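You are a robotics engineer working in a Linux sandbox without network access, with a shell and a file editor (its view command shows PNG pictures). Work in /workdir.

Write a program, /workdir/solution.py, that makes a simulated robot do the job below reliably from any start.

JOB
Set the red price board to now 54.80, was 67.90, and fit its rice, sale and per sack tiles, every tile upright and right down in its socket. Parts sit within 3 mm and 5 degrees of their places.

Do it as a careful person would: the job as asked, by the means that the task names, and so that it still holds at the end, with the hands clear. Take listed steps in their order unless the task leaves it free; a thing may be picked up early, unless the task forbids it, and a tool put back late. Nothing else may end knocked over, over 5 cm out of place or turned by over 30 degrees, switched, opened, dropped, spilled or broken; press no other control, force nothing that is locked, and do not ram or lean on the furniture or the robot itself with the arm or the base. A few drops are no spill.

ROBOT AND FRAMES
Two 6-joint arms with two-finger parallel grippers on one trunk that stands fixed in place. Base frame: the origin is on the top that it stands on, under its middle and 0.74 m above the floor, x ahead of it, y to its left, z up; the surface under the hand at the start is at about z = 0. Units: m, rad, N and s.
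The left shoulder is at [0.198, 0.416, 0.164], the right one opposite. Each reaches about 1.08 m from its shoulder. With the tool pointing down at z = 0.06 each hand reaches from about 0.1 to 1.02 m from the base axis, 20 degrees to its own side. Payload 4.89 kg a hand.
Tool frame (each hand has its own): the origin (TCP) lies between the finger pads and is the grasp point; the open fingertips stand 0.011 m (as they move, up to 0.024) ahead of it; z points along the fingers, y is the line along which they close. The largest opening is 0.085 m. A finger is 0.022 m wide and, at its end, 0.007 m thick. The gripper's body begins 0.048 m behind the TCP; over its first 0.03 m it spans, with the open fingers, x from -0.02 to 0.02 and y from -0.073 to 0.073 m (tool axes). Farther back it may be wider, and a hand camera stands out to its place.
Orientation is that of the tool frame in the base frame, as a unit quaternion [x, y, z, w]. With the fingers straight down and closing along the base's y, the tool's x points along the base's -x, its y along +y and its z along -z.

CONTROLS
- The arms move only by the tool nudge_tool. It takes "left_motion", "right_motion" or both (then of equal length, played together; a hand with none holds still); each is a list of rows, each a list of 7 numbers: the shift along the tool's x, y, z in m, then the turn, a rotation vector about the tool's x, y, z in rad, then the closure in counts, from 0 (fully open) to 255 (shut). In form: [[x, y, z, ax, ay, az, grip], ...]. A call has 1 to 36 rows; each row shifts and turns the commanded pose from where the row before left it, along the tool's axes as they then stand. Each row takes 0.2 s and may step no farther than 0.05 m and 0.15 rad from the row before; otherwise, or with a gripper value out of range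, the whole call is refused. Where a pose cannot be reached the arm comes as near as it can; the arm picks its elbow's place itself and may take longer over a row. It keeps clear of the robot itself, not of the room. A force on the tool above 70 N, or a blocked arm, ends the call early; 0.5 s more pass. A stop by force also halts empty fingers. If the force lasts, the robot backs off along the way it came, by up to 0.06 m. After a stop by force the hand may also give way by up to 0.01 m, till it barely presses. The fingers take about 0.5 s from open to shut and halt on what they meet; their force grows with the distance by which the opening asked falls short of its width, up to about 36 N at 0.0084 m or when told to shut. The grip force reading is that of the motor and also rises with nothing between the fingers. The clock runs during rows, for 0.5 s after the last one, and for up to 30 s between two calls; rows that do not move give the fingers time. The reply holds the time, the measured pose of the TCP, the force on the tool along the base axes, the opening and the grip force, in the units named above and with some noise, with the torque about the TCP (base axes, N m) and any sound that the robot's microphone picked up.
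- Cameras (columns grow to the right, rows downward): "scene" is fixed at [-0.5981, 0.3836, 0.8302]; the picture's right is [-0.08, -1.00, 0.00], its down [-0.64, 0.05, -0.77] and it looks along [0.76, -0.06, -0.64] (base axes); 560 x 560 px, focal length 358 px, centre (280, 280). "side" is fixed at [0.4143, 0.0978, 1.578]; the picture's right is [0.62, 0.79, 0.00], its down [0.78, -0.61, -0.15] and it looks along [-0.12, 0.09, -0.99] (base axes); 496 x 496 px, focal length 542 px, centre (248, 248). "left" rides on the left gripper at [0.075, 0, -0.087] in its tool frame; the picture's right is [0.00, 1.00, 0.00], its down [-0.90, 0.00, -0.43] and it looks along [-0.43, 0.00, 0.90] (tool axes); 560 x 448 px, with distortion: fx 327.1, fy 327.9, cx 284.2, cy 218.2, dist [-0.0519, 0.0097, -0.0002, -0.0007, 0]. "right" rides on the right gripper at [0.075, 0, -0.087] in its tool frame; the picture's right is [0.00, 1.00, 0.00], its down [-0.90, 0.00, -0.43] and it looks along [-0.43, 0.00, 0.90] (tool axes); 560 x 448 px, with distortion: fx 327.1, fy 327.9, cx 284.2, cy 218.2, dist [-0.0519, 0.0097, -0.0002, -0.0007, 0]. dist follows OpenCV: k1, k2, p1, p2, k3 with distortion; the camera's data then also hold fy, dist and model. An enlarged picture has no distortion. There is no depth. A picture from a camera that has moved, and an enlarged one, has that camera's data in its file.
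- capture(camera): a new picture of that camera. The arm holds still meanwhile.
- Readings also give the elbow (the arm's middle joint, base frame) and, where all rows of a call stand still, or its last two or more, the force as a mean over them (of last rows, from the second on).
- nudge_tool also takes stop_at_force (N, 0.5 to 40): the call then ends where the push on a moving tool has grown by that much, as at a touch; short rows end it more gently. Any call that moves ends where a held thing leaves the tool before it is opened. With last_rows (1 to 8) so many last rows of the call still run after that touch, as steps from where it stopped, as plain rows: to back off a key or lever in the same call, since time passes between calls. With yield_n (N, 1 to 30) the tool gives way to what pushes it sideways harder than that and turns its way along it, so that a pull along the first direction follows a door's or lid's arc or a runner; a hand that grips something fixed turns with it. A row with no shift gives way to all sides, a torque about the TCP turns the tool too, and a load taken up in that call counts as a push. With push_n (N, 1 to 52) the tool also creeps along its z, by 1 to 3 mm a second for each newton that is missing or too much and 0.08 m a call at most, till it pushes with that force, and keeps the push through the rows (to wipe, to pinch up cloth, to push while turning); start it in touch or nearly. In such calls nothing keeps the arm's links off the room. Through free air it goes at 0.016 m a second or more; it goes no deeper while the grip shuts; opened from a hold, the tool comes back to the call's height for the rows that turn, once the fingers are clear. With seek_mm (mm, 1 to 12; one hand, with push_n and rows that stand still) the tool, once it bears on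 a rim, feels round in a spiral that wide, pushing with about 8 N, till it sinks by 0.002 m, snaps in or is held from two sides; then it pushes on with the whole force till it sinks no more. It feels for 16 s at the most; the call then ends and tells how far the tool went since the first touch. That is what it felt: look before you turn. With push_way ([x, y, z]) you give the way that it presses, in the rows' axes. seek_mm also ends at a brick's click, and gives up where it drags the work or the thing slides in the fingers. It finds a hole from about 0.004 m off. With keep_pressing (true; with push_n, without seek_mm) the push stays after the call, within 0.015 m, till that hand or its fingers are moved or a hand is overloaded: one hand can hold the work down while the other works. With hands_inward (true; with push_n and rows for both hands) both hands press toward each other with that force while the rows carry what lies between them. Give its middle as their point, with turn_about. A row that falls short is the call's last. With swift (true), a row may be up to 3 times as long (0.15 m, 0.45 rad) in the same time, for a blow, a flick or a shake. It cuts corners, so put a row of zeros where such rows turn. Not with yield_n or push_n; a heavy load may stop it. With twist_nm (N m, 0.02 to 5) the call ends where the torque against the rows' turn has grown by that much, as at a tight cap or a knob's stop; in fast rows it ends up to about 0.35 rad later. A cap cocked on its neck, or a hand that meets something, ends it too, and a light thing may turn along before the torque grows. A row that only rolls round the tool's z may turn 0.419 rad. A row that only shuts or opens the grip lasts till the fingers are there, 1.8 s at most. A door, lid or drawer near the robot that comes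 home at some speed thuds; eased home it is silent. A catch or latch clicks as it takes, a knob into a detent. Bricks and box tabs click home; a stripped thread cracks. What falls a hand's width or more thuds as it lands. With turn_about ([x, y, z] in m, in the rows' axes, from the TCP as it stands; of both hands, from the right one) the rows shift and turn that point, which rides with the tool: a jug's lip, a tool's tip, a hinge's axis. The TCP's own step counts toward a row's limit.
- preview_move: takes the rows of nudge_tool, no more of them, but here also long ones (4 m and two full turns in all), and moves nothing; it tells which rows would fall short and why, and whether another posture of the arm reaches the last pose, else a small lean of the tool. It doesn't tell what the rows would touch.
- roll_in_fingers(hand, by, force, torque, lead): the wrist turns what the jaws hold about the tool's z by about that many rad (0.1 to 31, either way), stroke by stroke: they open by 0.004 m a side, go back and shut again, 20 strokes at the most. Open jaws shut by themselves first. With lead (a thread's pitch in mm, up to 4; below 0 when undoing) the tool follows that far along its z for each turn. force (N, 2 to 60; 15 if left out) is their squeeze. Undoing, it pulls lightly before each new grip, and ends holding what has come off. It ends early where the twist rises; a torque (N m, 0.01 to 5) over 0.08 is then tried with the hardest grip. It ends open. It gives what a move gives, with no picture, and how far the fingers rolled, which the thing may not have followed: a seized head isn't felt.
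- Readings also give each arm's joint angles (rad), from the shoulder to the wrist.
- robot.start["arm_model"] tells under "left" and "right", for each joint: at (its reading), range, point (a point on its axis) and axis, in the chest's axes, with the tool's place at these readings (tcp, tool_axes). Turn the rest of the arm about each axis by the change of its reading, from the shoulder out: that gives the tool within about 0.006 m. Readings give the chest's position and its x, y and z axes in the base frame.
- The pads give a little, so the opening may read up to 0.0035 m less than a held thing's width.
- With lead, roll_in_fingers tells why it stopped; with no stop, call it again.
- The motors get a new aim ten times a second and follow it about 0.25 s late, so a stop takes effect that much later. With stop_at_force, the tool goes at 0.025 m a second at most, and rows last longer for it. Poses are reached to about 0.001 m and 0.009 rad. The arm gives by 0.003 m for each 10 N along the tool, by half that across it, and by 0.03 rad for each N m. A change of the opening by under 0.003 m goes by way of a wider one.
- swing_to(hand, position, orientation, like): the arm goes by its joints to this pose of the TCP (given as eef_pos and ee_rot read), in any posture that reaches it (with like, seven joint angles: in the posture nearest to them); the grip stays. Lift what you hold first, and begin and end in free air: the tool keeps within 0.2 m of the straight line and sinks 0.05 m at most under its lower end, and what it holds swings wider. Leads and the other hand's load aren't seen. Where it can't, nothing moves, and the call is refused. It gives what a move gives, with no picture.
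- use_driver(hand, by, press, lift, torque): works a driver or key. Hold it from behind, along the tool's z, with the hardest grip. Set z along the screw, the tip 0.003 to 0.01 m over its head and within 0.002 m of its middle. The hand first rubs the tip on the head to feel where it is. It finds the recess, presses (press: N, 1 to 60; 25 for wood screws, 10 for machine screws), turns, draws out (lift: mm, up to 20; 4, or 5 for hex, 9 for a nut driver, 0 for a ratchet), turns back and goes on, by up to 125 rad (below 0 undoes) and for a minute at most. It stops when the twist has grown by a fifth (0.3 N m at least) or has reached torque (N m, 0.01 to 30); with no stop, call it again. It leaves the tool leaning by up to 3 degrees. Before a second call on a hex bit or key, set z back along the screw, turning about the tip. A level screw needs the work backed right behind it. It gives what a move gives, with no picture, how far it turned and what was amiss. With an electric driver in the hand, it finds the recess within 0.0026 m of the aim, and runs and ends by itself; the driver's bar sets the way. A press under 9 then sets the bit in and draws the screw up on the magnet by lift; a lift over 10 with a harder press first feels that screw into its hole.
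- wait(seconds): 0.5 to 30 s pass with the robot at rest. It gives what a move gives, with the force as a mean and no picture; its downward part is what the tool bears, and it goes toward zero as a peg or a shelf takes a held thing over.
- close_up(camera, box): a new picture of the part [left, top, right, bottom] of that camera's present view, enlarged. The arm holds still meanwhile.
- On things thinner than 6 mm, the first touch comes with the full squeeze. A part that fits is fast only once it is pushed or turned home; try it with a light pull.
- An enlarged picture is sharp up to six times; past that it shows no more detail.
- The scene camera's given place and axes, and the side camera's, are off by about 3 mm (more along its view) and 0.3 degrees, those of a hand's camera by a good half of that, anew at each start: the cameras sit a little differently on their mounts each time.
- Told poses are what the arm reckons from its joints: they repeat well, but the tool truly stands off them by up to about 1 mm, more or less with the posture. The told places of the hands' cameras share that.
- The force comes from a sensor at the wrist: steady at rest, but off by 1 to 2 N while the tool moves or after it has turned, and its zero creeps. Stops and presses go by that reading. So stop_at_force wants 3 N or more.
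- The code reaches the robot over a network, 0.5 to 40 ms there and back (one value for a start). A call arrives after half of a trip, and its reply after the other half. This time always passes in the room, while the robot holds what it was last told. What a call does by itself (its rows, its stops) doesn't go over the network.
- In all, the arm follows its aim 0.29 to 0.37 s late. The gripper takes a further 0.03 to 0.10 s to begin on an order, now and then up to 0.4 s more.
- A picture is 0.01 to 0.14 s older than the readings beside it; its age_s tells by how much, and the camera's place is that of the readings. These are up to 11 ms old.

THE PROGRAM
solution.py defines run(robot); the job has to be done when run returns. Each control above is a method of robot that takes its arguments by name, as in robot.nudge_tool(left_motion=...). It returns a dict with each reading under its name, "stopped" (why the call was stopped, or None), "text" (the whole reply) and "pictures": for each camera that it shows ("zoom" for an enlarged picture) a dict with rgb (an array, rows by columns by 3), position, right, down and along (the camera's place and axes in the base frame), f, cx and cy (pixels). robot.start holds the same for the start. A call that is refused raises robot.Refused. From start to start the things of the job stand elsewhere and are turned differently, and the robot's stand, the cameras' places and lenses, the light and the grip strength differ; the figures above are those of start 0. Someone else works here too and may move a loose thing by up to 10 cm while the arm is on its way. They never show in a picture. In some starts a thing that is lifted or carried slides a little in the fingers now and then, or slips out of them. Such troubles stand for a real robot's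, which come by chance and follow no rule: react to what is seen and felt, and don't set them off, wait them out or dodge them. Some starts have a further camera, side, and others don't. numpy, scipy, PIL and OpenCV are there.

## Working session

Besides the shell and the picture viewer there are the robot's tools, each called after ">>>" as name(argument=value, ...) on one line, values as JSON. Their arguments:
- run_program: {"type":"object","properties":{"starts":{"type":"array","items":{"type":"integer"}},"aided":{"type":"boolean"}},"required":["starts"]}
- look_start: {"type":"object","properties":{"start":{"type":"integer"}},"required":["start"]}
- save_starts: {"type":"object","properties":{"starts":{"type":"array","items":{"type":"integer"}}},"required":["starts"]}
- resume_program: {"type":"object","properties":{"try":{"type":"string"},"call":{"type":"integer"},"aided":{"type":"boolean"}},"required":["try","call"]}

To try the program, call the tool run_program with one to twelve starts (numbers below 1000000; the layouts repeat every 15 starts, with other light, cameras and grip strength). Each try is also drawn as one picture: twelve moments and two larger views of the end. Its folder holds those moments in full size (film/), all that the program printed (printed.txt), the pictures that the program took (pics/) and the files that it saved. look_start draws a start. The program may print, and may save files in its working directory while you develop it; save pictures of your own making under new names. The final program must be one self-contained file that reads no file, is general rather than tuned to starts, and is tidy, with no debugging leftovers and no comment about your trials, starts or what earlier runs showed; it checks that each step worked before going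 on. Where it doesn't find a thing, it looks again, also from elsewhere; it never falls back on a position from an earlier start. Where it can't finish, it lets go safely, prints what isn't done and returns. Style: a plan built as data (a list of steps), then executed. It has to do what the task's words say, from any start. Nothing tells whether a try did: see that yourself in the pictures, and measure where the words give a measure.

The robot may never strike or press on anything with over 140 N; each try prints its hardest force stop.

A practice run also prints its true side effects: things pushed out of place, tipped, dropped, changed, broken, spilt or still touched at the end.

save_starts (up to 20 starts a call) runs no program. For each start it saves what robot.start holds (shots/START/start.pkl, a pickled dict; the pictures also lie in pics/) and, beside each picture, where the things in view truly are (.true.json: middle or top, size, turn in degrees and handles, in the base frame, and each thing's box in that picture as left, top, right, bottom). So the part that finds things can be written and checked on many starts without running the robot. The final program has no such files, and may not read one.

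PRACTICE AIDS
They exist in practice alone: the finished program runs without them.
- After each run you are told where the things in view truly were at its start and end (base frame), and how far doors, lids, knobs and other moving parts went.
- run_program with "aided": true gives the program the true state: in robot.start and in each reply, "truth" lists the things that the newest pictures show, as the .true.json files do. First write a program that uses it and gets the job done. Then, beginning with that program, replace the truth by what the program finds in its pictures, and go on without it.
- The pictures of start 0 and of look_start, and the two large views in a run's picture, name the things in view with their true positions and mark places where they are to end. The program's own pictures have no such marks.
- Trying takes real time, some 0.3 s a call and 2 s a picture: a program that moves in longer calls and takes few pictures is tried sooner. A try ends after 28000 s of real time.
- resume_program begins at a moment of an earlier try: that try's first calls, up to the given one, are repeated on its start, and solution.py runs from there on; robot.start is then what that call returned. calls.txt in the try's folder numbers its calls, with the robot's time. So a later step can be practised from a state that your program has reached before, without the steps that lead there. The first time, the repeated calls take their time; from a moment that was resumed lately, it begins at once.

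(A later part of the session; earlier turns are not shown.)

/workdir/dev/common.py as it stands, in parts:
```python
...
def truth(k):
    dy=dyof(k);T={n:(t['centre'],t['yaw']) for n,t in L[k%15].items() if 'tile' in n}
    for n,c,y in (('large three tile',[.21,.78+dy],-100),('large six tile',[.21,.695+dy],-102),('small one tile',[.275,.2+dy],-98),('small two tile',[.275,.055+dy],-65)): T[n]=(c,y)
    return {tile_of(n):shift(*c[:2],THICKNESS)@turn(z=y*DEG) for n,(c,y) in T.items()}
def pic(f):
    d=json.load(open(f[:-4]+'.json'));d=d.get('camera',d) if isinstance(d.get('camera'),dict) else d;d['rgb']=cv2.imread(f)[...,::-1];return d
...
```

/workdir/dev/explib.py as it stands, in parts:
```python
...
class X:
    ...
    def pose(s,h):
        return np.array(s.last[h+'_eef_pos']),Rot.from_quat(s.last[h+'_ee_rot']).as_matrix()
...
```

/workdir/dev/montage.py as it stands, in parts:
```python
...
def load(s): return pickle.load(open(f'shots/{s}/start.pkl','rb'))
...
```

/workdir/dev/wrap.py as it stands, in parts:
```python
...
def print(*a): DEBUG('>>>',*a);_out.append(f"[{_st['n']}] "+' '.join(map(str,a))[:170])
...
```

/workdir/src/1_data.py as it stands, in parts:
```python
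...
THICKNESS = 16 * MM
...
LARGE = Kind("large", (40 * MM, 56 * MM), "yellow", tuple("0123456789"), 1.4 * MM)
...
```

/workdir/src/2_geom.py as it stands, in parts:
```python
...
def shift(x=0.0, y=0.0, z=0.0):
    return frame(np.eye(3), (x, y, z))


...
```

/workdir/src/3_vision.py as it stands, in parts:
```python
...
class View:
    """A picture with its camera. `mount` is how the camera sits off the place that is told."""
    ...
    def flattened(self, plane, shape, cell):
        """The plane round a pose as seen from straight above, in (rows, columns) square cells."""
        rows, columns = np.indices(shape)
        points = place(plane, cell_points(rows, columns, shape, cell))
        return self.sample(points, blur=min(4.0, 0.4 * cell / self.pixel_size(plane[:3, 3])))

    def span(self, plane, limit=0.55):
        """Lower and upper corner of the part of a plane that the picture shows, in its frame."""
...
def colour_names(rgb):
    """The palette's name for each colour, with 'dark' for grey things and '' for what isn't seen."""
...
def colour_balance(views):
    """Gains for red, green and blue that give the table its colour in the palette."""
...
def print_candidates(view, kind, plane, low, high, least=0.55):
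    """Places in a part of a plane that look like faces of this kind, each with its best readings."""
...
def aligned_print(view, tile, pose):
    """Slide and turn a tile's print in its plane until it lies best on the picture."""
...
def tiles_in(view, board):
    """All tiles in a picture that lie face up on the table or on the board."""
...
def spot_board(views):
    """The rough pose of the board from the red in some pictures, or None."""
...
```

```bash
cd /workdir && cat dev/ed.py dev/log.sh dev/common.py dev/wrap.py dev/build.sh dev/mont.py; ls runs/012_start8 runs/012_start8/pics | head -40; ls dev
```

```text
def sub(f,a,b):
    s=open(f).read();assert s.count(a)==1,(f,a,s.count(a));open(f,'w').write(s.replace(a,b))
def cut(f,a,b,new):
    s=open(f).read();i=s.index(a);j=s.index(b,i) if b else len(s);open(f,'w').write(s[:i]+new+s[j:])
D,G,V,P,A,J=('src/'+n+'.py' for n in ('1_data','2_geom','3_vision','4_plan','5_act','6_job'))
#!/bin/bash
for d in "$@"; do echo "== $d"; grep -v -e "changed by as much" -e "it sank and bears" /workdir/runs/$d/log.txt | sed -e "s/ tile//; s/  */ /g; s/\[ /[/g; s/-0\. /0 /g; s/0\. /0 /g" | cut -c1-200; done
import pickle,time,glob,sys,json,os
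exec(''.join(open(f).read() for f in sorted(glob.glob('/workdir/src/*.py'))))
np.set_printoptions(linewidth=200,suppress=True,precision=2)
L=pickle.load(open('/workdir/dev/layouts.pkl','rb'));I=np.eye(4);one=np.ones(3)
W='zero one two three four five six seven eight nine'.split()
def tile_of(n):
    w=n.split()
    if w[0] in('large','small'): return Tile(LARGE if w[0]=='large' else SMALL,str(W.index(w[1])))
    return {'rice':Tile(LONG,'rice'),'per':Tile(BLUE,'per sack'),'round':Tile(ROUND,'sale')}[w[0]]
def dyof(k): return 0.1 if k%15 in (2,3,4,5,7,9,14) else 0
def truth(k):
    dy=dyof(k);T={n:(t['centre'],t['yaw']) for n,t in L[k%15].items() if 'tile' in n}
    for n,c,y in (('large three tile',[.21,.78+dy],-100),('large six tile',[.21,.695+dy],-102),('small one tile',[.275,.2+dy],-98),('small two tile',[.275,.055+dy],-65)): T[n]=(c,y)
    return {tile_of(n):shift(*c[:2],THICKNESS)@turn(z=y*DEG) for n,(c,y) in T.items()}
def pic(f):
    d=json.load(open(f[:-4]+'.json'));d=d.get('camera',d) if isinstance(d.get('camera'),dict) else d;d['rgb']=cv2.imread(f)[...,::-1];return d
def err(a,b): return step_between(a,b)*np.repeat([1e3,1/DEG],3)
def save(f,rgb): cv2.imwrite(f,np.uint8(np.clip(np.nan_to_num(rgb),0,255))[...,::-1])


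# ---- development wrapper ----
import builtins as _b, pickle as _p, traceback as _tb
np.set_printoptions(linewidth=200,suppress=True,precision=1)
_log=open('log.txt','w');_st={'n':0,'t':0};_out=[];_calls=[]
def DEBUG(*a):
    ref=None;o=[]
    for x in a:
        if isinstance(x,np.ndarray) and x.shape==(4,4):
            if ref is None: ref=x;o.append(f"@{(x[:3,3]*1e3).round(1)}/{np.degrees(np.arctan2(x[1,0],x[0,0])):.0f}/{np.degrees(np.arccos(min(1,x[2,2]))):.0f}")
            else: o.append(str(step_between(ref,x)*np.repeat([1e3,1/DEG],3)))
        elif isinstance(x,Grip):
            R=x.hold[:3,:3];o.append(f"G({np.degrees(np.arctan2(R[0,1],-R[1,1]))%360:.0f},{np.degrees(np.arctan2(R[2,0],-R[2,2])):.0f},{(x.opening-x.width)*500:.0f})")
        elif isinstance(x,(float,np.floating)): o.append(f"{x:.2f}")
        else: o.append(str(x))
    _b.print(f"[{_st['n']} {_st['t']:.0f}s]",*o,file=_log,flush=True)
def print(*a): DEBUG('>>>',*a);_out.append(f"[{_st['n']}] "+' '.join(map(str,a))[:170])
class _Spy:
    def __init__(s,r): s._r=r;s.start=r.start;s.Refused=r.Refused
    def __getattr__(s,n):
        def call(**k):
            r=getattr(s._r,n)(**k);_st['n']+=1;_st['t']=r.get('time',_st['t'])
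            _calls.append((n,k,{a:b for a,b in r.items() if a!='pictures'}))
            extra=[l for l in r['text'].split('\n') if 'sound' in l.lower() or 'heard' in l.lower()]
            if r.get('stopped') or extra: DEBUG('   ~',n,r.get('stopped'),r.get('left_contact_force'),extra)
            elif n=='nudge_tool' and norm(r['left_contact_force'])>5: DEBUG('   ~force',r['left_contact_force'])
            return r
        return call
_run=run
def run(robot):
    try: _run(_Spy(robot))
    finally:
        _p.dump(_calls,open('calls.pkl','wb'));_b.print('\n'.join(_out)[-1500:])
#!/bin/bash
cd /workdir; cat src/*.py dev/wrap.py > solution.py
python - <<'E'
import ast,builtins,symtable
src=open('solution.py').read();top=symtable.symtable(src,'s','exec');defined={s.get_name() for s in top.get_symbols() if s.is_assigned() or s.is_imported()}|set(dir(builtins));used=set()
def walk(t):
    for s in t.get_symbols():
        if s.is_referenced() and (s.is_global() or t is top): used.add(s.get_name())
    for c in t.get_children(): walk(c)
walk(top);print('undefined',used-defined,'unused',{n for n in defined-used-set(dir(builtins))})
E
import sys,cv2,numpy as np
# usage: mont.py out cols width files...
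out,cols,w=sys.argv[1],int(sys.argv[2]),int(sys.argv[3])
ims=[cv2.imread(f) for f in sys.argv[4:]]
ims=[cv2.resize(x,(w,int(w*x.shape[0]/x.shape[1])),interpolation=cv2.INTER_CUBIC if w>x.shape[1] else cv2.INTER_AREA) for x in ims]
h=max(x.shape[0] for x in ims)
ims=[cv2.copyMakeBorder(x,0,h-x.shape[0],0,0,0) for x in ims]
while len(ims)%cols: ims.append(ims[0]*0)
cv2.imwrite(out,np.vstack([np.hstack(ims[i:i+cols]) for i in range(0,len(ims),cols)]))
runs/012_start8:
calls.pkl
calls.txt
film
film.png
log.txt
pics
printed.txt
solution.py

runs/012_start8/pics:
000_left.json
000_left.png
000_right.json
000_right.png
000_scene.json
000_scene.png
000_side.json
000_side.png
006_left.json
006_left.png
010_left.json
010_left.png
013_left.json
013_left.png
017_left.json
017_left.png
020_left.json
020_left.png
024_zoom.json
024_zoom.png
027_zoom.json
027_zoom.png
031_zoom.json
031_zoom.png
035_zoom.json
035_zoom.png
045_zoom.json
045_zoom.png
053_zoom.json
__pycache__
ba.py
build.sh
common.py
e1.py
e2.py
e3.py
e4.py
e5.py
ed.py
explib.py
fitcol.py
fitcol2.py
glyphs.py
kin.py
layouts.pkl
layouts.py
log.sh
mont.py
montage.py
prints.txt
tp1.py
tp2.py
tp3.py
tri.py
tv1.py
tv2.py
tv3.py
wrap.py
x1.py
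x2.py
```

```bash
cd /workdir && python3 dev/mont.py view/a.png 3 560 $(ls runs/012_start8/pics/*left.png | head -6) 2>&1 | tail -3; ls runs/012_start8/pics/*.png | head -30
```

```text
runs/012_start8/pics/000_left.png
runs/012_start8/pics/000_right.png
runs/012_start8/pics/000_scene.png
runs/012_start8/pics/000_side.png
runs/012_start8/pics/006_left.png
runs/012_start8/pics/010_left.png
runs/012_start8/pics/013_left.png
runs/012_start8/pics/017_left.png
runs/012_start8/pics/020_left.png
runs/012_start8/pics/024_zoom.png
runs/012_start8/pics/027_zoom.png
runs/012_start8/pics/031_zoom.png
runs/012_start8/pics/035_zoom.png
runs/012_start8/pics/045_zoom.png
runs/012_start8/pics/053_zoom.png
runs/012_start8/pics/057_zoom.png
runs/012_start8/pics/067_zoom.png
runs/012_start8/pics/080_zoom.png
runs/012_start8/pics/090_zoom.png
runs/012_start8/pics/098_zoom.png
runs/012_start8/pics/102_left.png
runs/012_start8/pics/105_left.png
runs/012_start8/pics/109_left.png
runs/012_start8/pics/112_left.png
runs/012_start8/pics/116_left.png
runs/012_start8/pics/119_left.png
runs/012_start8/pics/123_left.png
runs/012_start8/pics/126_left.png
runs/012_start8/pics/130_left.png
runs/012_start8/pics/133_left.png
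```

View /workdir/view/a.png

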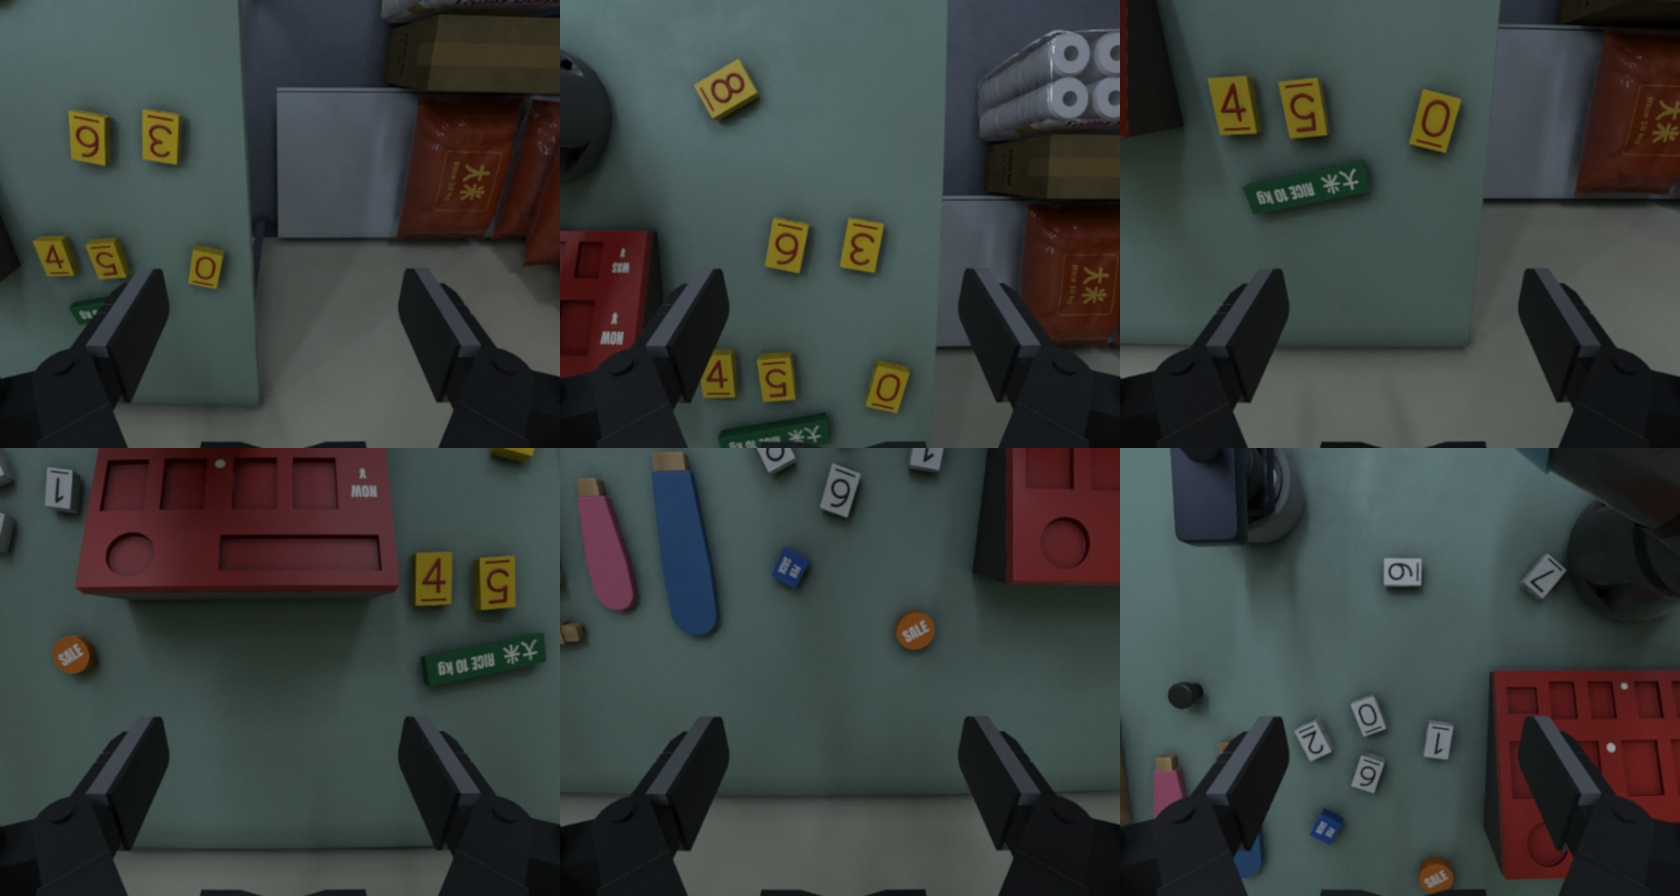

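```bash
cd /workdir && cat > dev/t1.py <<'E'
exec(open('/workdir/dev/common.py').read())
fs=sorted(glob.glob('runs/012_start8/pics/*left.png'))[1:6]
views=[View(pic(f),I,one) for f in fs]
g=colour_balance(views);print(g)
views=[View(pic(f),I,g) for f in fs]
b=spot_board(views);print(b[:3,3])
for v in views:
    print([(str(o.tile),o.pose[:2,3].round(3).tolist(),round(o.match,2)) for o in tiles_in(v,b)])
v=views[0]
pl=shift(z=THICKNESS)
for r in print_candidates(v,LARGE,pl,*v.span(pl),least=.4):
    print([(o.tile.mark,o.pose[:2,3].round(3).tolist(),round(float(o.match),2),round(aligned_print(v,o.tile,o.pose).match,2)) for o in r])
E
python3 dev/t1.py; dev/log.sh 012_start8 | grep -v '~force' | head -60
```

```text
[1.21 1.17 1.09]
[0.29 0.4  0.06]
[("large '0' tile", [0.389, 0.813], 0.98), ("large '3' tile", [0.209, 0.78], 0.98), ("large '5' tile", [0.376, 0.677], 0.97), ("large '6' tile", [0.209, 0.695], 0.97)]
[("large '0' tile", [0.387, 0.813], 0.99), ("large '4' tile", [0.37, 0.604], 0.98), ("large '5' tile", [0.373, 0.677], 0.98), ("long 'rice' tile", [0.459, 0.671], 0.99)]
[("large '4' tile", [0.37, 0.606], 0.98), ("large '5' tile", [0.373, 0.68], 0.98), ("small '1' tile", [0.271, 0.198], 0.96), ("long 'rice' tile", [0.459, 0.673], 0.99), ("round 'sale' tile", [0.453, 0.198], 0.9)]
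[("small '6' tile", [0.312, 0.118], 0.97), ("round 'sale' tile", [0.452, 0.201], 0.92), ("blue 'per sack' tile", [0.384, 0.065], 0.97)]
[("small '1' tile", [0.274, 0.2], 0.97), ("small '0' tile", [0.244, 0.12], 0.97), ("small '2' tile", [0.274, 0.054], 0.97), ("small '7' tile", [0.087, 0.316], 0.96), ("small '9' tile", [0.083, 0.159], 0.96), ("small '6' tile", [0.315, 0.118], 0.96), ("round 'sale' tile", [0.455, 0.201], 0.88), ("blue 'per sack' tile", [0.387, 0.065], 0.95)]
[('0', [0.39, 0.814], 0.94, 0.98), ('0', [0.381, 0.814], 0.88, 0.92)]
[('1', [0.423, 0.808], 0.52, 0.44), ('7', [0.423, 0.811], 0.48, 0.42), ('1', [0.418, 0.797], 0.47, 0.36)]
[('1', [0.353, 0.825], 0.52, 0.43), ('1', [0.351, 0.82], 0.5, 0.42), ('7', [0.351, 0.808], 0.49, 0.43)]
[('1', [0.365, 0.792], 0.48, 0.38), ('1', [0.365, 0.792], 0.44, 0.43), ('2', [0.365, 0.792], 0.35, 0.34)]
[('7', [0.401, 0.783], 0.47, 0.44), ('1', [0.401, 0.783], 0.41, 0.38), ('2', [0.401, 0.783], 0.4, 0.32)]
[('3', [0.211, 0.78], 0.89, 0.98), ('8', [0.211, 0.78], 0.7, 0.81)]
[('7', [0.177, 0.778], 0.42, 0.34), ('1', [0.177, 0.786], 0.41, 0.36), ('4', [0.177, 0.786], 0.38, 0.3)]
[('9', [0.216, 0.694], 0.92, 0.9), ('6', [0.211, 0.694], 0.87, 0.97), ('5', [0.208, 0.694], 0.75, 0.81)]
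[('7', [0.199, 0.722], 0.48, 0.52), ('1', [0.199, 0.722], 0.47, 0.47), ('1', [0.199, 0.722], 0.45, 0.38)]
[('7', [0.177, 0.691], 0.42, 0.36), ('0', [0.183, 0.685], 0.33, 0.25), ('9', [0.177, 0.696], 0.32, 0.36)]
[('5', [0.376, 0.677], 0.98, 0.97)]
[('1', [0.337, 0.671], 0.56, 0.45), ('1', [0.339, 0.68], 0.52, 0.43), ('7', [0.339, 0.666], 0.49, 0.38)]
[('1', [0.065, 0.635], 0.6, 0.47), ('1', [0.059, 0.646], 0.55, 0.52), ('4', [0.059, 0.646], 0.45, 0.43)]
[('4', [0.373, 0.604], 0.62, 0.51), ('1', [0.367, 0.632], 0.61, 0.5), ('1', [0.381, 0.629], 0.6, 0.5)]
[('1', [0.356, 0.632], 0.58, 0.47), ('7', [0.356, 0.632], 0.55, 0.44), ('4', [0.356, 0.632], 0.48, 0.45)]
[('1', [0.407, 0.607], 0.49, 0.43), ('7', [0.404, 0.615], 0.46, 0.42), ('1', [0.407, 0.601], 0.44, 0.37)]
== 012_start8
[26 32s] board @[288.9 400.2 58. ]/-90/20 [0.1 0.3 2. -0.8 0.9 -5.9] 0.95
[26 32s] survey 0.70 14
[26 32s] grip large '5' G(270,20,5) False
[29 41s] examine large '5' @[375.1 677.4 16. ]/-85/0 [-1.3 0 0 0 0 0.1] [-1.4 0.4 0 0 0 0.6] 0.67
[37 52s] socket @[285.1 470.1 67.4]/-90/20 [0.3 0.5 0 -0.1 0 0 ] 1.00
[37 52s] inhand large '5' @[346.4 470.4 126.4]/-90/20 [-0.7 -0.8 0 0 0 0 ] [-0.6 -0.5 0 -1.9 -0.2 0.1] 0.75 0.88
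[40 59s] lowered @[285.5 469.8 67.5]/-90/20 [-0.1 0.9 0.3 -0.6 -0.1 -0.1]
[43 63s] released @[285.5 469.8 67.5]/-90/20 [-0.4 -0.4 0 0 0 -0.2] 0.95
[43 63s] grip large '4' G(180,54,5) False
[46 68s] examine large '4' @[372.1 605.3 16. ]/92/0 [0.8 1.4 0 0 0 0 ] [1.1 1.2 0 0 0 0.3] 0.57
[54 82s] socket @[285.9 413.8 67.6]/-90/20 [1. -0.3 -0.7 0.1 -0.1 0 ] 0.36
[54 82s] inhand large '4' @[346.8 414.6 126.9]/-90/20 [-0.6 -0.9 0 0 0 0.6] [-1.3 -1.2 -2.1 -0.1 5.7 -0.2] 0.84 0.85
[55 82s] >>> the socket is out of reach as the large '4' is held
[59 94s] laid @[492.5 417.5 16. ]/60/0 [0.5 -0.3 2.4 -0.2 0 -0.3]
[61 98s] grip large '4' G(270,20,5) False
[64 102s] examine large '4' @[492.5 417.5 16. ]/60/0 [-2. 1.4 0 0 0 0.1] [-1.7 1.1 0 0 0 0 ] 0.52
[72 116s] socket @[285.8 412.8 66.7]/-90/20 [-1. -0.1 0.8 -0.1 0 0 ] 1.00
[72 116s] inhand large '4' @[347. 413.3 125.7]/-90/20 [-0.1 -2.7 0 0 0 -0.3] [0.2 -2.4 -0.7 -0.9 0.5 0.6] 0.80 0.87
[75 123s] lowered @[285.4 413.8 67.5]/-90/20 [0.2 0.4 -0.7 -0.1 0.2 0.1]
[79 128s] released @[285.4 413.8 67.5]/-90/20 [-0.3 -0.2 0 0 0 -0.4] 0.97
[97 151s] >>> the large '8' is not in sight
[115 178s] >>> the large '8' is not in sight
[133 202s] >>> the large '8' is not in sight
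[151 225s] >>> the large '8' is not in sight
[169 251s] >>> the large '8' is not in sight
[187 275s] >>> the large '8' is not in sight
[207 301s] >>> the large '8' is not in sight
[225 327s] >>> the large '8' is not in sight
[225 327s] >>> Not done: fit the large '8'
[225 327s] grip large '0' G(180,20,5) False
[229 335s] examine large '0' @[387.9 812. 16. ]/76/0 [1.4 0.2 0 0 0 0 ] [1.8 0.1 0 0 0 0.2] 0.77
[236 346s] ~ nudge_tool stopped in row 8 (left hand): the held thing left the tool; the commanded pose is now the measured one [-1.6, -0.6, -1.0] []
[236 346s] >>> the large '0' slipped out of the fingers
[240 350s] found large '0' @[405.1 799.5 16. ]/80/0
[240 350s] grip large '0' G(180,20,5) False
[243 354s] examine large '0' @[405.1 799.5 16. ]/80/0 [0.6 -0.2 0 0 0 0.1] [0.7 -0.3 0 0 0 0.2] 0.28
[252 370s] socket @[286.1 291.8 67.7]/-90/20 [0.5 -0.8 0.1 -0.1 0 -0.1] 0.78
[252 370s] inhand large '0' @[348.4 292.3 127.1]/-90/20 [-0.1 -1.2 0 0 0 0.4] [0.7 -1.3 -1.7 0 0.5 0.3] 0.60 0.93
[255 377s] lowered @[285.3 291.2 67.6]/-90/20 [0.2 0 -1.9 0 0 0.1]
[258 381s] released @[285.3 291.2 67.6]/-90/20 [-0.8 -0.6 0 0 0 -0.1] 0.98
[258 381s] grip small '6' G(270,42,5) False
[261 385s] examine small '6' @[313.3 116.7 16. ]/-107/0 [-1.7 0.9 0 0 0 -0.2] [-1.6 0.8 0 0 0 -1.3] 0.78
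[269 397s] socket @[216.9 475. 43. ]/-90/20 [-1.2 1.4 -0.1 0 0.1 0.1] 0.94
[269 397s] inhand small '6' @[263.5 474.8 95.6]/-90/20 [-0.5 0.5 0 0 0 0.4] [-0.4 0.2 -2.2 -1.3 0 0.3] 0.65 0.83
[272 403s] lowered @[218.3 476.2 43.4]/-90/20 [0.1 0.2 0.6 -0.3 0.1 -0.2]
[275 407s] released @[218.3 476.2 43.4]/-90/20 [0.1 -0.3 0 0 0 1.1] 0.96
[275 407s] >>> there is no way to grip the small '7'
[276 407s] preview refused
[277 407s] preview refused
[278 407s] preview refused
[279 407s] preview refused
[280 407s] preview refused
[281 407s] preview refused
[282 407s] preview refused
[283 407s] preview refused
[284 407s] preview refused
[285 407s] preview refused
[286 407s] preview refused
[287 407s] preview refused
```

```bash
cd /workdir && cat > dev/t2.py <<'E'
exec(open('/workdir/dev/common.py').read())
from collections import Counter,defaultdict
res=defaultdict(list)
for run in sorted(glob.glob('runs/0*')):
    k=int(run.split('start')[1]);T=truth(k)
    fs=sorted(glob.glob(run+'/pics/*left.png'))[1:6]
    if len(fs)<5: continue
    views=[View(pic(f),I,one) for f in fs]
    g=colour_balance(views)
    views=[View(pic(f),I,g) for f in fs]
    for v in views:
        for t,p in T.items():
            a=aligned_print(v,t,p)
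            if a.match<0.85: continue
            c=2*t.kind.grain;n=int(0.45*min(t.kind.size)/t.kind.grain)
            names=colour_names(v.flattened(shift(*a.pose[:3,3]),(n,n),c))
            res[t].append(((names==t.kind.colour).mean(),Counter(names.ravel().tolist()).most_common(3)))
for t,r in sorted(res.items(),key=lambda x:str(x[0])):
    r.sort(key=lambda x:x[0]);print(t,len(r),round(r[0][0],2),round(r[-1][0],2),r[0][1])
E
python3 dev/t2.py
```

```text
blue 'per sack' tile 16 0.53 0.61 [('blue', 119), ('white', 79), ('table', 27)]
large '0' tile 13 0.69 0.96 [('yellow', 100), ('orange', 44)]
large '3' tile 10 0.75 0.9 [('yellow', 108), ('orange', 36)]
large '4' tile 15 0.61 0.81 [('yellow', 88), ('orange', 50), ('red', 4)]
large '5' tile 18 0.69 0.88 [('yellow', 99), ('orange', 43), ('wood', 2)]
large '6' tile 11 0.6 0.84 [('yellow', 87), ('orange', 57)]
large '8' tile 6 0.08 0.71 [('wood', 93), ('orange', 37), ('yellow', 11)]
long 'rice' tile 8 0.47 0.49 [('green', 23), ('table', 21), ('wall', 5)]
round 'sale' tile 18 0.55 0.6 [('orange', 400), ('wall', 167), ('wood', 148)]
small '0' tile 9 0.74 1.0 [('white', 106), ('dark', 23), ('wall', 14)]
small '1' tile 14 0.83 1.0 [('white', 120), ('dark', 16), ('wall', 8)]
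small '2' tile 11 0.81 0.97 [('white', 117), ('dark', 26), ('table', 1)]
small '6' tile 14 0.74 0.97 [('white', 107), ('dark', 37)]
small '7' tile 8 0.89 0.94 [('white', 128), ('dark', 14), ('table', 2)]
small '9' tile 7 0.83 1.0 [('white', 119), ('dark', 23), ('table', 2)]
```

```bash
cd /workdir && dev/log.sh 012_start8 | grep -v '~force' | sed -n '61,140p'; python3 - <<'E'
import pickle
c=pickle.load(open('runs/012_start8/calls.pkl','rb'))
for i,(n,k,r) in enumerate(c):
    if n=='preview_move' and 'fall short' in r['text']: print(i+1,len(k['left_motion']),r['text'][:420].replace('\n',' | '))
E
```

```text
[305 436s] >>> the small '7' is not in sight
[308 442s] found small '7' @[87.5 313.9 16. ]/-129/0
[308 442s] >>> there is no way to grip the small '7'
[328 471s] found small '7' @[87.1 314.4 16. ]/-129/0
[328 471s] >>> there is no way to grip the small '7'
[346 497s] >>> the small '7' is not in sight
[349 503s] found small '7' @[87.9 313.8 16. ]/-129/0
[349 503s] >>> there is no way to grip the small '7'
[367 530s] found small '7' @[87. 314.3 16. ]/-129/0
[367 530s] >>> there is no way to grip the small '7'
[385 556s] >>> the small '7' is not in sight
[385 556s] >>> Not done: fit the small '7'
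[385 556s] grip small '9' G(180,54,5) False
[390 568s] examine small '9' @[83.5 159.3 16. ]/-179/0 [1. 0.4 0 0 0 -0.1] [0.8 0.6 0 0 0 -0.9] 0.76
[398 580s] socket @[218.9 378.2 43.4]/-90/20 [1.9 -0.5 0 0 -0.1 0.3] 0.38
[398 580s] inhand small '9' @[265.8 378.6 96.2]/-90/20 [-0.3 -0.9 0 0 0 1.8] [-1.5 -0.8 -2.3 0.2 -1.2 0.3] 0.66 0.82
[401 587s] lowered @[218.4 376.3 43.2]/-89/20 [-0.9 -0.2 -0.2 -0.1 -0.1 0.3]
[404 590s] released @[218.4 376.3 43.2]/-89/20 [-0.4 -1.1 0 0 0 0.8] 0.94
[404 590s] grip small '0' G(270,42,5) False
[407 594s] examine small '0' @[244.7 121.1 16. ]/110/0 [-0.8 1.8 0 0 0 0.2] [-0.8 1.9 0 0 0 0.1] 0.78
[415 608s] socket @[218.9 332.3 43.4]/-89/20 [-1.8 -0.8 -0.5 0.2 0 -0.2] 0.56
[415 608s] inhand small '0' @[265.1 333.1 97. ]/-90/20 [-0.5 -2.5 0 0 0 0.2] [-0.5 -2.7 -0.4 1.8 0.1 0.1] 0.63 0.86
[418 615s] lowered @[218.2 334.1 42.7]/-90/20 [0 0.4 1. -0.1 0.2 0.2]
[421 619s] released @[218.2 334.1 42.7]/-90/20 [0.1 -0.2 0 0 0 -0.4] 0.98
[421 619s] grip long 'rice' G(0,0,5) False
[424 623s] examine long 'rice' @[458.8 673. 16. ]/-78/0 [1. 0.9 0 0 0 0 ] [1.1 1. 0 0 0 0.1] 0.68
[432 634s] socket @[353.7 456.2 91.9]/-90/20 [1.3 0.1 0.6 -0.1 0 -0.1] 0.75
[432 634s] inhand long 'rice' @[394.5 457.1 142.5]/-89/20 [3.4 -1.4 0 0 0 0.2] [1.1 -1.4 -3.9 0 0.7 0.3] 0.98 0.78
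[435 641s] lowered @[353.6 454.9 92.5]/-90/20 [-0.2 -0.1 -0.1 0 0.1 0.3]
[438 644s] released @[353.6 454.9 92.5]/-90/20 [0.1 -0.2 0 0 0 -0.4] 0.93
[438 644s] grip round 'sale' G(0,20,5) False
[441 650s] examine round 'sale' @[452.8 201.2 16. ]/121/0 [-1.2 0 0 0 0 0.1] [-1.3 0.2 0 0 0 0.1] 1.00
[449 664s] socket @[354.5 304.9 92.8]/-90/20 [-0.2 -1.3 0 0 0 0 ] 0.80
[449 664s] inhand round 'sale' @[402.4 306.1 146.1]/-90/20 [-1. -1.8 0 0 0 -7.7] [-1.1 -1.7 -0.4 0.4 -0.1 -7.7] 0.86 0.99
[450 664s] >>> the socket is out of reach as the round 'sale' is held
[455 679s] laid @[492.5 297.5 16. ]/20/0 [0.4 0.2 5. 0 -0.5 0.2]
[457 682s] grip round 'sale' G(0,20,5) False
[460 684s] examine round 'sale' @[492.5 297.5 16. ]/20/0 [-2.1 0.4 0 0 0 -8.2] [-2.1 0.5 0 0 0 -8.2] 0.95
[469 702s] socket @[353.3 305.1 92.3]/-90/20 [-0.2 0 -0.1 0 0 0 ] 0.81
[469 702s] inhand round 'sale' @[402. 305.7 145.8]/-90/20 [0.6 -1.3 0 0 0 -0.2] [0.4 -1.3 -0.6 0 0.4 -0.2] 0.83 0.98
[472 708s] lowered @[353.2 305.3 92.3]/-90/20 [-0.1 0.2 -0.1 -0.1 -0.1 -0.2]
[475 712s] released @[353.2 305.3 92.3]/-90/20 [0.3 -0.2 0 0 0 -0.2] 0.99
[475 712s] grip blue 'per sack' G(180,28,5) False
[478 717s] examine blue 'per sack' @[387. 67. 16.]/-29/0 [0.1 -2.1 0 0 0 -0.2] [0.2 -2. 0 0 0 -0.7] 1.00
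[487 729s] socket @[217. 288.3 42.9]/-90/20 [-0.3 0.5 -0.2 0 0 0.1] 0.68
[487 729s] inhand blue 'per sack' @[251.7 289.3 91.6]/-89/20 [1.3 -1.2 0 0 0 0.6] [2.2 -1.1 -3.4 -0.1 1.4 0.3] 0.95 0.80
[490 736s] lowered @[217.6 288.6 42.9]/-90/20 [0.4 -0.1 -3. 0.2 -0.1 0 ]
[493 740s] released @[217.6 288.6 42.9]/-90/20 [-0.3 -0.5 0 0 0 0.2] 0.98
[502 754s] board @[288.9 400.3 58. ]/-90/20 [0.5 0.6 2.1 0.1 0.1 -2.6] 0.92
[502 754s] inspect large '5' @[285.3 470.3 67.4]/-90/20 [1.9 -0.6 1.5 -0.6 4. 0.1] 0.57 0.97 0.98 0.97
[502 754s] inspect large '4' @[285.4 414.3 67.4]/-90/20 [1. -1.2 0 0.2 -0.4 -0.2] 0.59 0.99 0.98 0.95
[502 754s] inspect large '8' @[285.6 348.3 67.4]/-90/20 [0 0 0 0 0 -0.] 0.00 0.00 0.00 0.00
[502 754s] inspect large '0' @[285.8 292.3 67.4]/-90/20 [-1.3 -0.8 0.2 -0.4 -1.7 0 ] 0.43 0.99 0.96 0.91
[502 754s] inspect small '6' @[217.6 476.1 42.8]/-90/20 [-0.1 1. 0.6 -6.1 -0.6 1.4] 0.45 0.87 0.90 0.94
[502 754s] inspect small '7' @[217.7 432.1 42.8]/-90/20 [0 0 0 0 0 -0.] 0.00 0.00 0.00 0.00
[502 754s] inspect small '9' @[217.9 378.1 42.8]/-90/20 [-0.1 0.2 0 -6.5 -0.9 0.4] 0.27 0.86 0.90 0.94
[502 754s] inspect small '0' @[218. 334.1 42.8]/-90/20 [0.5 1.6 1.6 -8. -1.6 1. ] 0.27 0.79 0.81 0.00
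[502 754s] inspect long 'rice' @[353.9 455.5 92.4]/-90/20 [0.3 -0.2 -0.1 -1.2 0.1 -0.1] 0.57 0.99 0.99 0.99
[502 754s] inspect round 'sale' @[354.4 305.5 92.4]/-90/20 [-0.8 0.1 -0.4 2. -8. 0.8] 0.47 0.95 0.97 0.84
[502 754s] inspect blue 'per sack' @[218.2 289.1 42.8]/-90/20 [-0.4 0.8 0.7 -4.7 -0.2 0.1] 0.52 0.97 0.97 0.00
55 3 left hand would fall short: row 3 (row 3: the arm would meet the robot's body; short by 0.033 m and 0.0 rad; no clear posture reaches the last pose from here; it does with the tool turned by [-0.07, 0.175, 0.175] rad about the base axes)
276 18 left hand would fall short: row 18 (row 18: the arm would meet the robot's body; short by 0.011 m and 0.0 rad; no clear posture reaches the last pose from here; it does with the tool turned by [0.175, 0.192, -0.052] rad about the base axes)
277 24 left hand would fall short: row 24 (row 24: the arm would meet the robot's body; short by 0.01 m and 0.0 rad; no clear posture reaches the last pose from here; it does with the tool turned by [0.175, 0.192, -0.052] rad about the base axes)
278 15 left hand would fall short: row 15 (row 15: the arm would meet the robot's body; short by 0.019 m and 0.035 rad; no clear posture reaches the last pose from here; it does with the tool turned by [0.175, 0.192, -0.052] rad about the base axes)
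279 31 left hand would fall short: row 30, 31 (row 30: the arm would meet the robot's body; short by 0.004 m and 0.017 rad; no clear posture reaches the last pose from here; it does with the tool turned by [0.175, 0.192, -0.052] rad about the base axes)
280 21 left hand would fall short: row 21 (row 21: the arm would meet the robot's body; short by 0.015 m and 0.052 rad; no clear posture reaches the last pose from here; it does with the tool turned by [0.175, 0.192, -0.052] rad about the base axes)
281 16 left hand would fall short: row 16 (row 16: the arm would meet the robot's body; short by 0.016 m and 0.052 rad; no clear posture reaches the last pose from here; it does with the tool turned by [0.175, 0.192, -0.052] rad about the base axes)
282 14 left hand would fall short: row 14 (row 14: the arm would meet the robot's body; short by 0.02 m and 0.0 rad; no clear posture reaches the last pose from here; it does with the tool turned by [0.035, 0.244, -0.105] rad about the base axes)
283 20 left hand would fall short: row 20 (row 20: the arm would meet the robot's body; short by 0.019 m and 0.0 rad; no clear posture reaches the last pose from here; it does with the tool turned by [0.035, 0.244, -0.105] rad about the base axes)
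284 13 left hand would fall short: row 13 (row 13: the arm would meet the robot's body; short by 0.024 m and 0.052 rad; no clear posture reaches the last pose from here; it does with the tool turned by [0.035, 0.244, -0.105] rad about the base axes)
285 27 left hand would fall short: row 26, 27 (row 26: the arm would meet the robot's body; short by 0.012 m and 0.07 rad; no clear posture reaches the last pose from here; it does with the tool turned by [0.035, 0.244, -0.105] rad about the base axes)
286 24 left hand would fall short: row 24 (row 24: the arm would meet the robot's body; short by 0.018 m and 0.122 rad; no clear posture reaches the last pose from here; it does with the tool turned by [0.035, 0.244, -0.105] rad about the base axes)
287 16 left hand would fall short: row 16 (row 16: the arm would meet the robot's body; short by 0.022 m and 0.087 rad; no clear posture reaches the last pose from here; it does with the tool turned by [0.035, 0.244, -0.105] rad about the base axes)
450 3 left hand would fall short: row 3 (row 3: the arm would meet the robot's body; short by 0.007 m and 0.0 rad; no clear posture reaches the last pose from here; it does with the tool turned by [-0.244, -0.035, -0.087] rad about the base axes)
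```

```bash
cd /workdir && cat dev/tp2.py | head -50; cat dev/fitcol2.py | head -70; cat dev/e5.py | head -60; ls runs/*/ -d; ls runs/005*/ runs/006*/ runs/007*/ runs/008*/ | head -60
```

```text
exec(open('dev/tp1.py').read().split("if __name__")[0])
names=sum([[n]*c for n,c in (('w1',6),('w2',5),('w3',4),('gb',4),('kn',5),('f1',4),('f2',4),('box',1),('cam',1),('fo',12))],[])
def why(pose,gap):
    a=Postures(pose[None],np.array([gap]));q=a.angles[0];h=-q[0];side=np.array([np.sin(h),-np.cos(h),0]);elbow=a.balls[0,-12]
    caps=dict(zip('foot base mf mb mast right'.split(),FIXTURES));caps.update(sh=(SHOULDER+.038*side,SHOULDER+.156*side,.067),up=(SHOULDER+.138*side,elbow+.138*side,.056),el=(elbow+.027*side,elbow+.157*side,.065))
    o=[]
    for n,(b,e,r) in caps.items():
        d=segment_distance(a.balls[0],b,e)-r-a.radii
        if n in('sh','up','el'): d=d[:-12]
        if d.min()<.024:o.append(f'{n}-{names[d.argmin()]}:{d.min()*1e3:.0f}')
    o+=[f'q{i+1}={q[i]:.2f}' for i in range(6) if not JOINTS_LOW[i]<q[i]<JOINTS_HIGH[i]]
    return ','.join(o) or ('ok' if a.possible[0] else 'off')
if __name__=='__main__':
  for k,ts in ((2,(10,7,6)),(0,(4,5,6,7))):
    room=make(k)
    for i in ts:
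        t=list(SOCKETS)[i];print(k,t)
        for g in grips(t.kind,(20,28,35,42,48),8*MM)[:20]:
            if desc(g)[0]==270: print('  ',desc(g),why(seat_of(t,room.board)@g.hold,g.width+.005),'|',why(seat_of(t,room.board)@shift(z=.034)@g.hold,g.width),'|',why(beside_socket(t,room.board)@g.hold,g.width))
  res=pickle.load(open('runs/004_start3/res.pkl','rb'));print(res[0])
  for r in res:
    if r[0]=='left' and r[2]==270 and r[3]>=20 and r[1] in ('sack','s0','s9','s7'): print(r[1:4],r[-1][-90:])
import sys;sys.path.insert(0,'dev')
from kin import *
import pickle
from scipy.optimize import least_squares
res=[r for r in pickle.load(open('runs/007_start2/res.pkl','rb')) if 'other arm' not in r[-1] and 'another' not in r[-1]]
data=[(r[3],'no clear' in r[-1],r[0]) for r in res]
for s in (10,3):
    for r in pickle.load(open(f'runs/004_start{s}/res.pkl','rb')):
        sol=[q for q in r[6] if q[4]>0]
        if r[0]=='left' and sol and 'another' not in r[-1]: data.append((sol[0],'no clear' in r[-1],'sock'))
F=[fk('left',q,True) for q,_,_ in data];bad=np.array([d[1] for d in data]);tag=np.array([d[2] for d in data])
p=np.array([f[0] for f in F]);R=np.array([f[1] for f in F]);S,S2,E2,E,W1,W2,W3,_=np.array([f[2] for f in F]).transpose(1,0,2)
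l=(S2-S)/.138;up=(E2-S2)/.425;fo=(W1-E)/.392;d=(W3-W2)/.1;T=lambda *v:p+R@v;K=lambda *v:p*0+v
def segd(a,b,c,d):
    u=b-a;v=d-c;w=a-c;dot=lambda x,y:(x*y).sum(-1)
    A,B,C,D,E=dot(u,u)+1e-12,dot(u,v),dot(v,v)+1e-12,dot(u,w),dot(v,w)
    s=np.clip((B*E-C*D)/(A*C-B*B+1e-15),0,1);t=np.clip((B*s+E)/C,0,1);s=np.clip((B*t-D)/A,0,1)
    return np.linalg.norm(w+s[:,None]*u-t[:,None]*v,axis=1)
P0=dict(foot=.075,base=.06,basez=.02,sh=.06,shl=.158,up=.05,el=.055,fo=.04,w1=.04,w1l=.02,w2=.04,w3=.04,w3l=.262,gb=.04,kn=.022,f=.018,t=.012,cam=.02,mf=.052,mfz=.03,bx0=.04,bz0=.07,bx1=-.06,bz1=.12,br=.025,mx0=0,mx1=-.12,mr=.02)
A=['foot','base','sh','up','el','mfoot','mbr','mast'];Bn=['w1','w2','w3','gb','kn','f1','f2','t1','t2','cam']
pairs=[(a,b) for a in A for b in Bn]+[('base','fo'),('mast','fo'),('mast','el'),('mast','up')]
def dist(x):
    g=dict(zip(P0,x))
    c=dict(foot=(S*[1,1,0],S*[1,1,0.1],g['foot']),base=(S-[0,0,.1],S+[0,0,g['basez']],g['base']),sh=(S+.038*l,S+g['shl']*l,g['sh']),up=(S2,S2+.4*up,g['up']),el=(E+.02*l,E+.15*l,g['el']),fo=(E,W1,g['fo']),
      w1=(W1-g['w1l']*l,W2,g['w1']),w2=(W2-.01*d,W2+.11*d,g['w2']),w3=(T(0,0,-g['w3l']),T(0,0,-.17),g['w3']),gb=(T(0,0,-.17),T(0,0,-.10),g['gb']),kn=(T(0,-.048,-.08),T(0,.048,-.08),g['kn']),
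      f1=(T(0,.052,-.07),T(0,.04,-.025),g['f']),f2=(T(0,-.052,-.07),T(0,-.04,-.025),g['f']),t1=(T(0,.028,-.02),T(0,.028,.012),g['t']),t2=(T(0,-.028,-.02),T(0,-.028,.012),g['t']),cam=(T(.08,0,-.098),T(.081,0,-.1),g['cam']),
      mfoot=(K(0,0,0),K(0,0,g['mfz']),g['mf']),mbr=(K(g['bx0'],0,g['bz0']),K(g['bx1'],0,g['bz1']),g['br']),mast=(K(g['mx0'],0,.1),K(g['mx1'],0,.8),g['mr']))
    return np.array([segd(*c[a][:2],*c[b][:2])-c[a][2]-c[b][2] for a,b in pairs])
x0=np.array(list(P0.values()))
def f(x):
    m=(dist(x).min(0)-0.02)*np.where(bad,-1,1)
    return np.r_[np.logaddexp(0,-m/0.002)*np.where(bad,1,0.5),(x-x0)/0.01]
x=least_squares(f,x0,loss='soft_l1').x
print({k:round(float(v),3) for k,v in zip(P0,x)});D=dist(x);m=D.min(0);am=D.argmin(0)
for t in set(tag): print(t,'bad',[(round(m[i]*1e3),*pairs[am[i]]) for i in np.argsort(-m) if bad[i] and tag[i]==t][:8],'\n   ok',[(round(m[i]*1e3),*pairs[am[i]]) for i in np.argsort(m) if ~bad[i] and tag[i]==t][:8])
def run(robot):
    x=X(robot);res=[];rng=np.random.default_rng(1);h='left'
    x.grip={'left':110,'right':0}
    x.move('right',[0.4,-0.55,0.3],down(np.pi))
    def probe(p,R,tag):
        p0,R0=x.pose(h);sol=[q for q in ik(h,p,R) if q[4]>0][:1]
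        if not sol: return 0
        row=[*map(float,R0.T@(p-p0)),*map(float,Rot.from_matrix(R0.T@R).as_rotvec()),110]
        r=robot.preview_move(left_motion=[row]);res.append((tag,p,R,sol[0],r['text']));return 1
    for home,(a0,a1) in (([0.3,0.75,0.2],(30,110)),([0.45,0.42,0.2],(-40,40)),([0.3,0.15,0.2],(-125,-30))):
        x.move('left',home,down(np.pi));n=0
        while n<500:
            a=np.radians(rng.uniform(a0,a1));d=rng.uniform(0.09,0.3);p=np.array([.06+d*np.cos(a),.42+d*np.sin(a),rng.choice([0.03,0.03,0.06,rng.uniform(0.03,0.3)])])
            b=a+rng.normal(0,1.0);t=np.radians(rng.uniform(0,50))
            R=Rot.from_rotvec(t*np.array([-np.sin(b),np.cos(b),0])).as_matrix()@down(rng.uniform(0,2*np.pi))
            n+=probe(p,R,'base')
    x.move('left',[0.3,0.05,0.2],down(np.pi));n=0
    while n<900:
        p=np.array([rng.uniform(-.1,.25),rng.uniform(-.15,.22),rng.choice([0.03,0.03,rng.uniform(0.03,0.4)])]);b=rng.uniform(0,6.28);t=np.radians(rng.uniform(0,40))
        n+=probe(p,Rot.from_rotvec(t*np.array([-np.sin(b),np.cos(b),0])).as_matrix()@down(rng.uniform(0,2*np.pi)),'pole')
    x.save('res',res)
    x.move('left',[0.45,0.42,0.2],down(np.pi));x.move('left',[0.3,0.75,0.2],down(np.pi));x.move('left',[0.1,0.75,0.15],down(1.5*np.pi))
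    c=robot.start['pictures']['scene']
    def zs(pt,rad,name):
        D=np.array(pt)-c['position'];z=D@c['along'];u=D@c['right']/z*c['f']+c['cx'];v=D@c['down']/z*c['f']+c['cy'];r=rad/z*c['f']
        x.save(name,robot.close_up(camera='scene',box=[max(0,u-r),max(0,v-r),min(560,u+r),min(560,v+r)]))
    zs([0.1,0.75,0.25],0.14,'g1');x.move('left',[0.1,0.75,0.15],down(1.1*np.pi));zs([0.1,0.75,0.25],0.14,'g2');zs([0,0,0.05],0.14,'pole');robot.capture(camera='scene')
runs/002_start10/
runs/003_start10/
runs/004_start10/
runs/004_start3/
runs/005_start11/
runs/006_start11/
runs/007_start2/
runs/008_start22/
runs/008_start36/
runs/008_start49/
runs/008_start8/
runs/009_start1/
runs/010_start1/
runs/011_start1/
runs/012_start8/
runs/005_start11/:
board.pkl
calls.txt
film
film.png
pics
printed.txt
solution.py
tiles.pkl

runs/006_start11/:
calls.txt
film
film.png
log.pkl
pics
printed.txt
solution.py

runs/007_start2/:
calls.txt
film
film.png
g1.pkl
g2.pkl
pics
pole.pkl
printed.txt
res.pkl
solution.py

runs/008_start22/:
calls.txt
film
film.png
pics
printed.txt
solution.py

runs/008_start36/:
calls.txt
film
film.png
pics
printed.txt
solution.py

runs/008_start49/:
calls.txt
film
film.png
pics
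printed.txt
solution.py

runs/008_start8/:
calls.txt
film
film.png
pics
```

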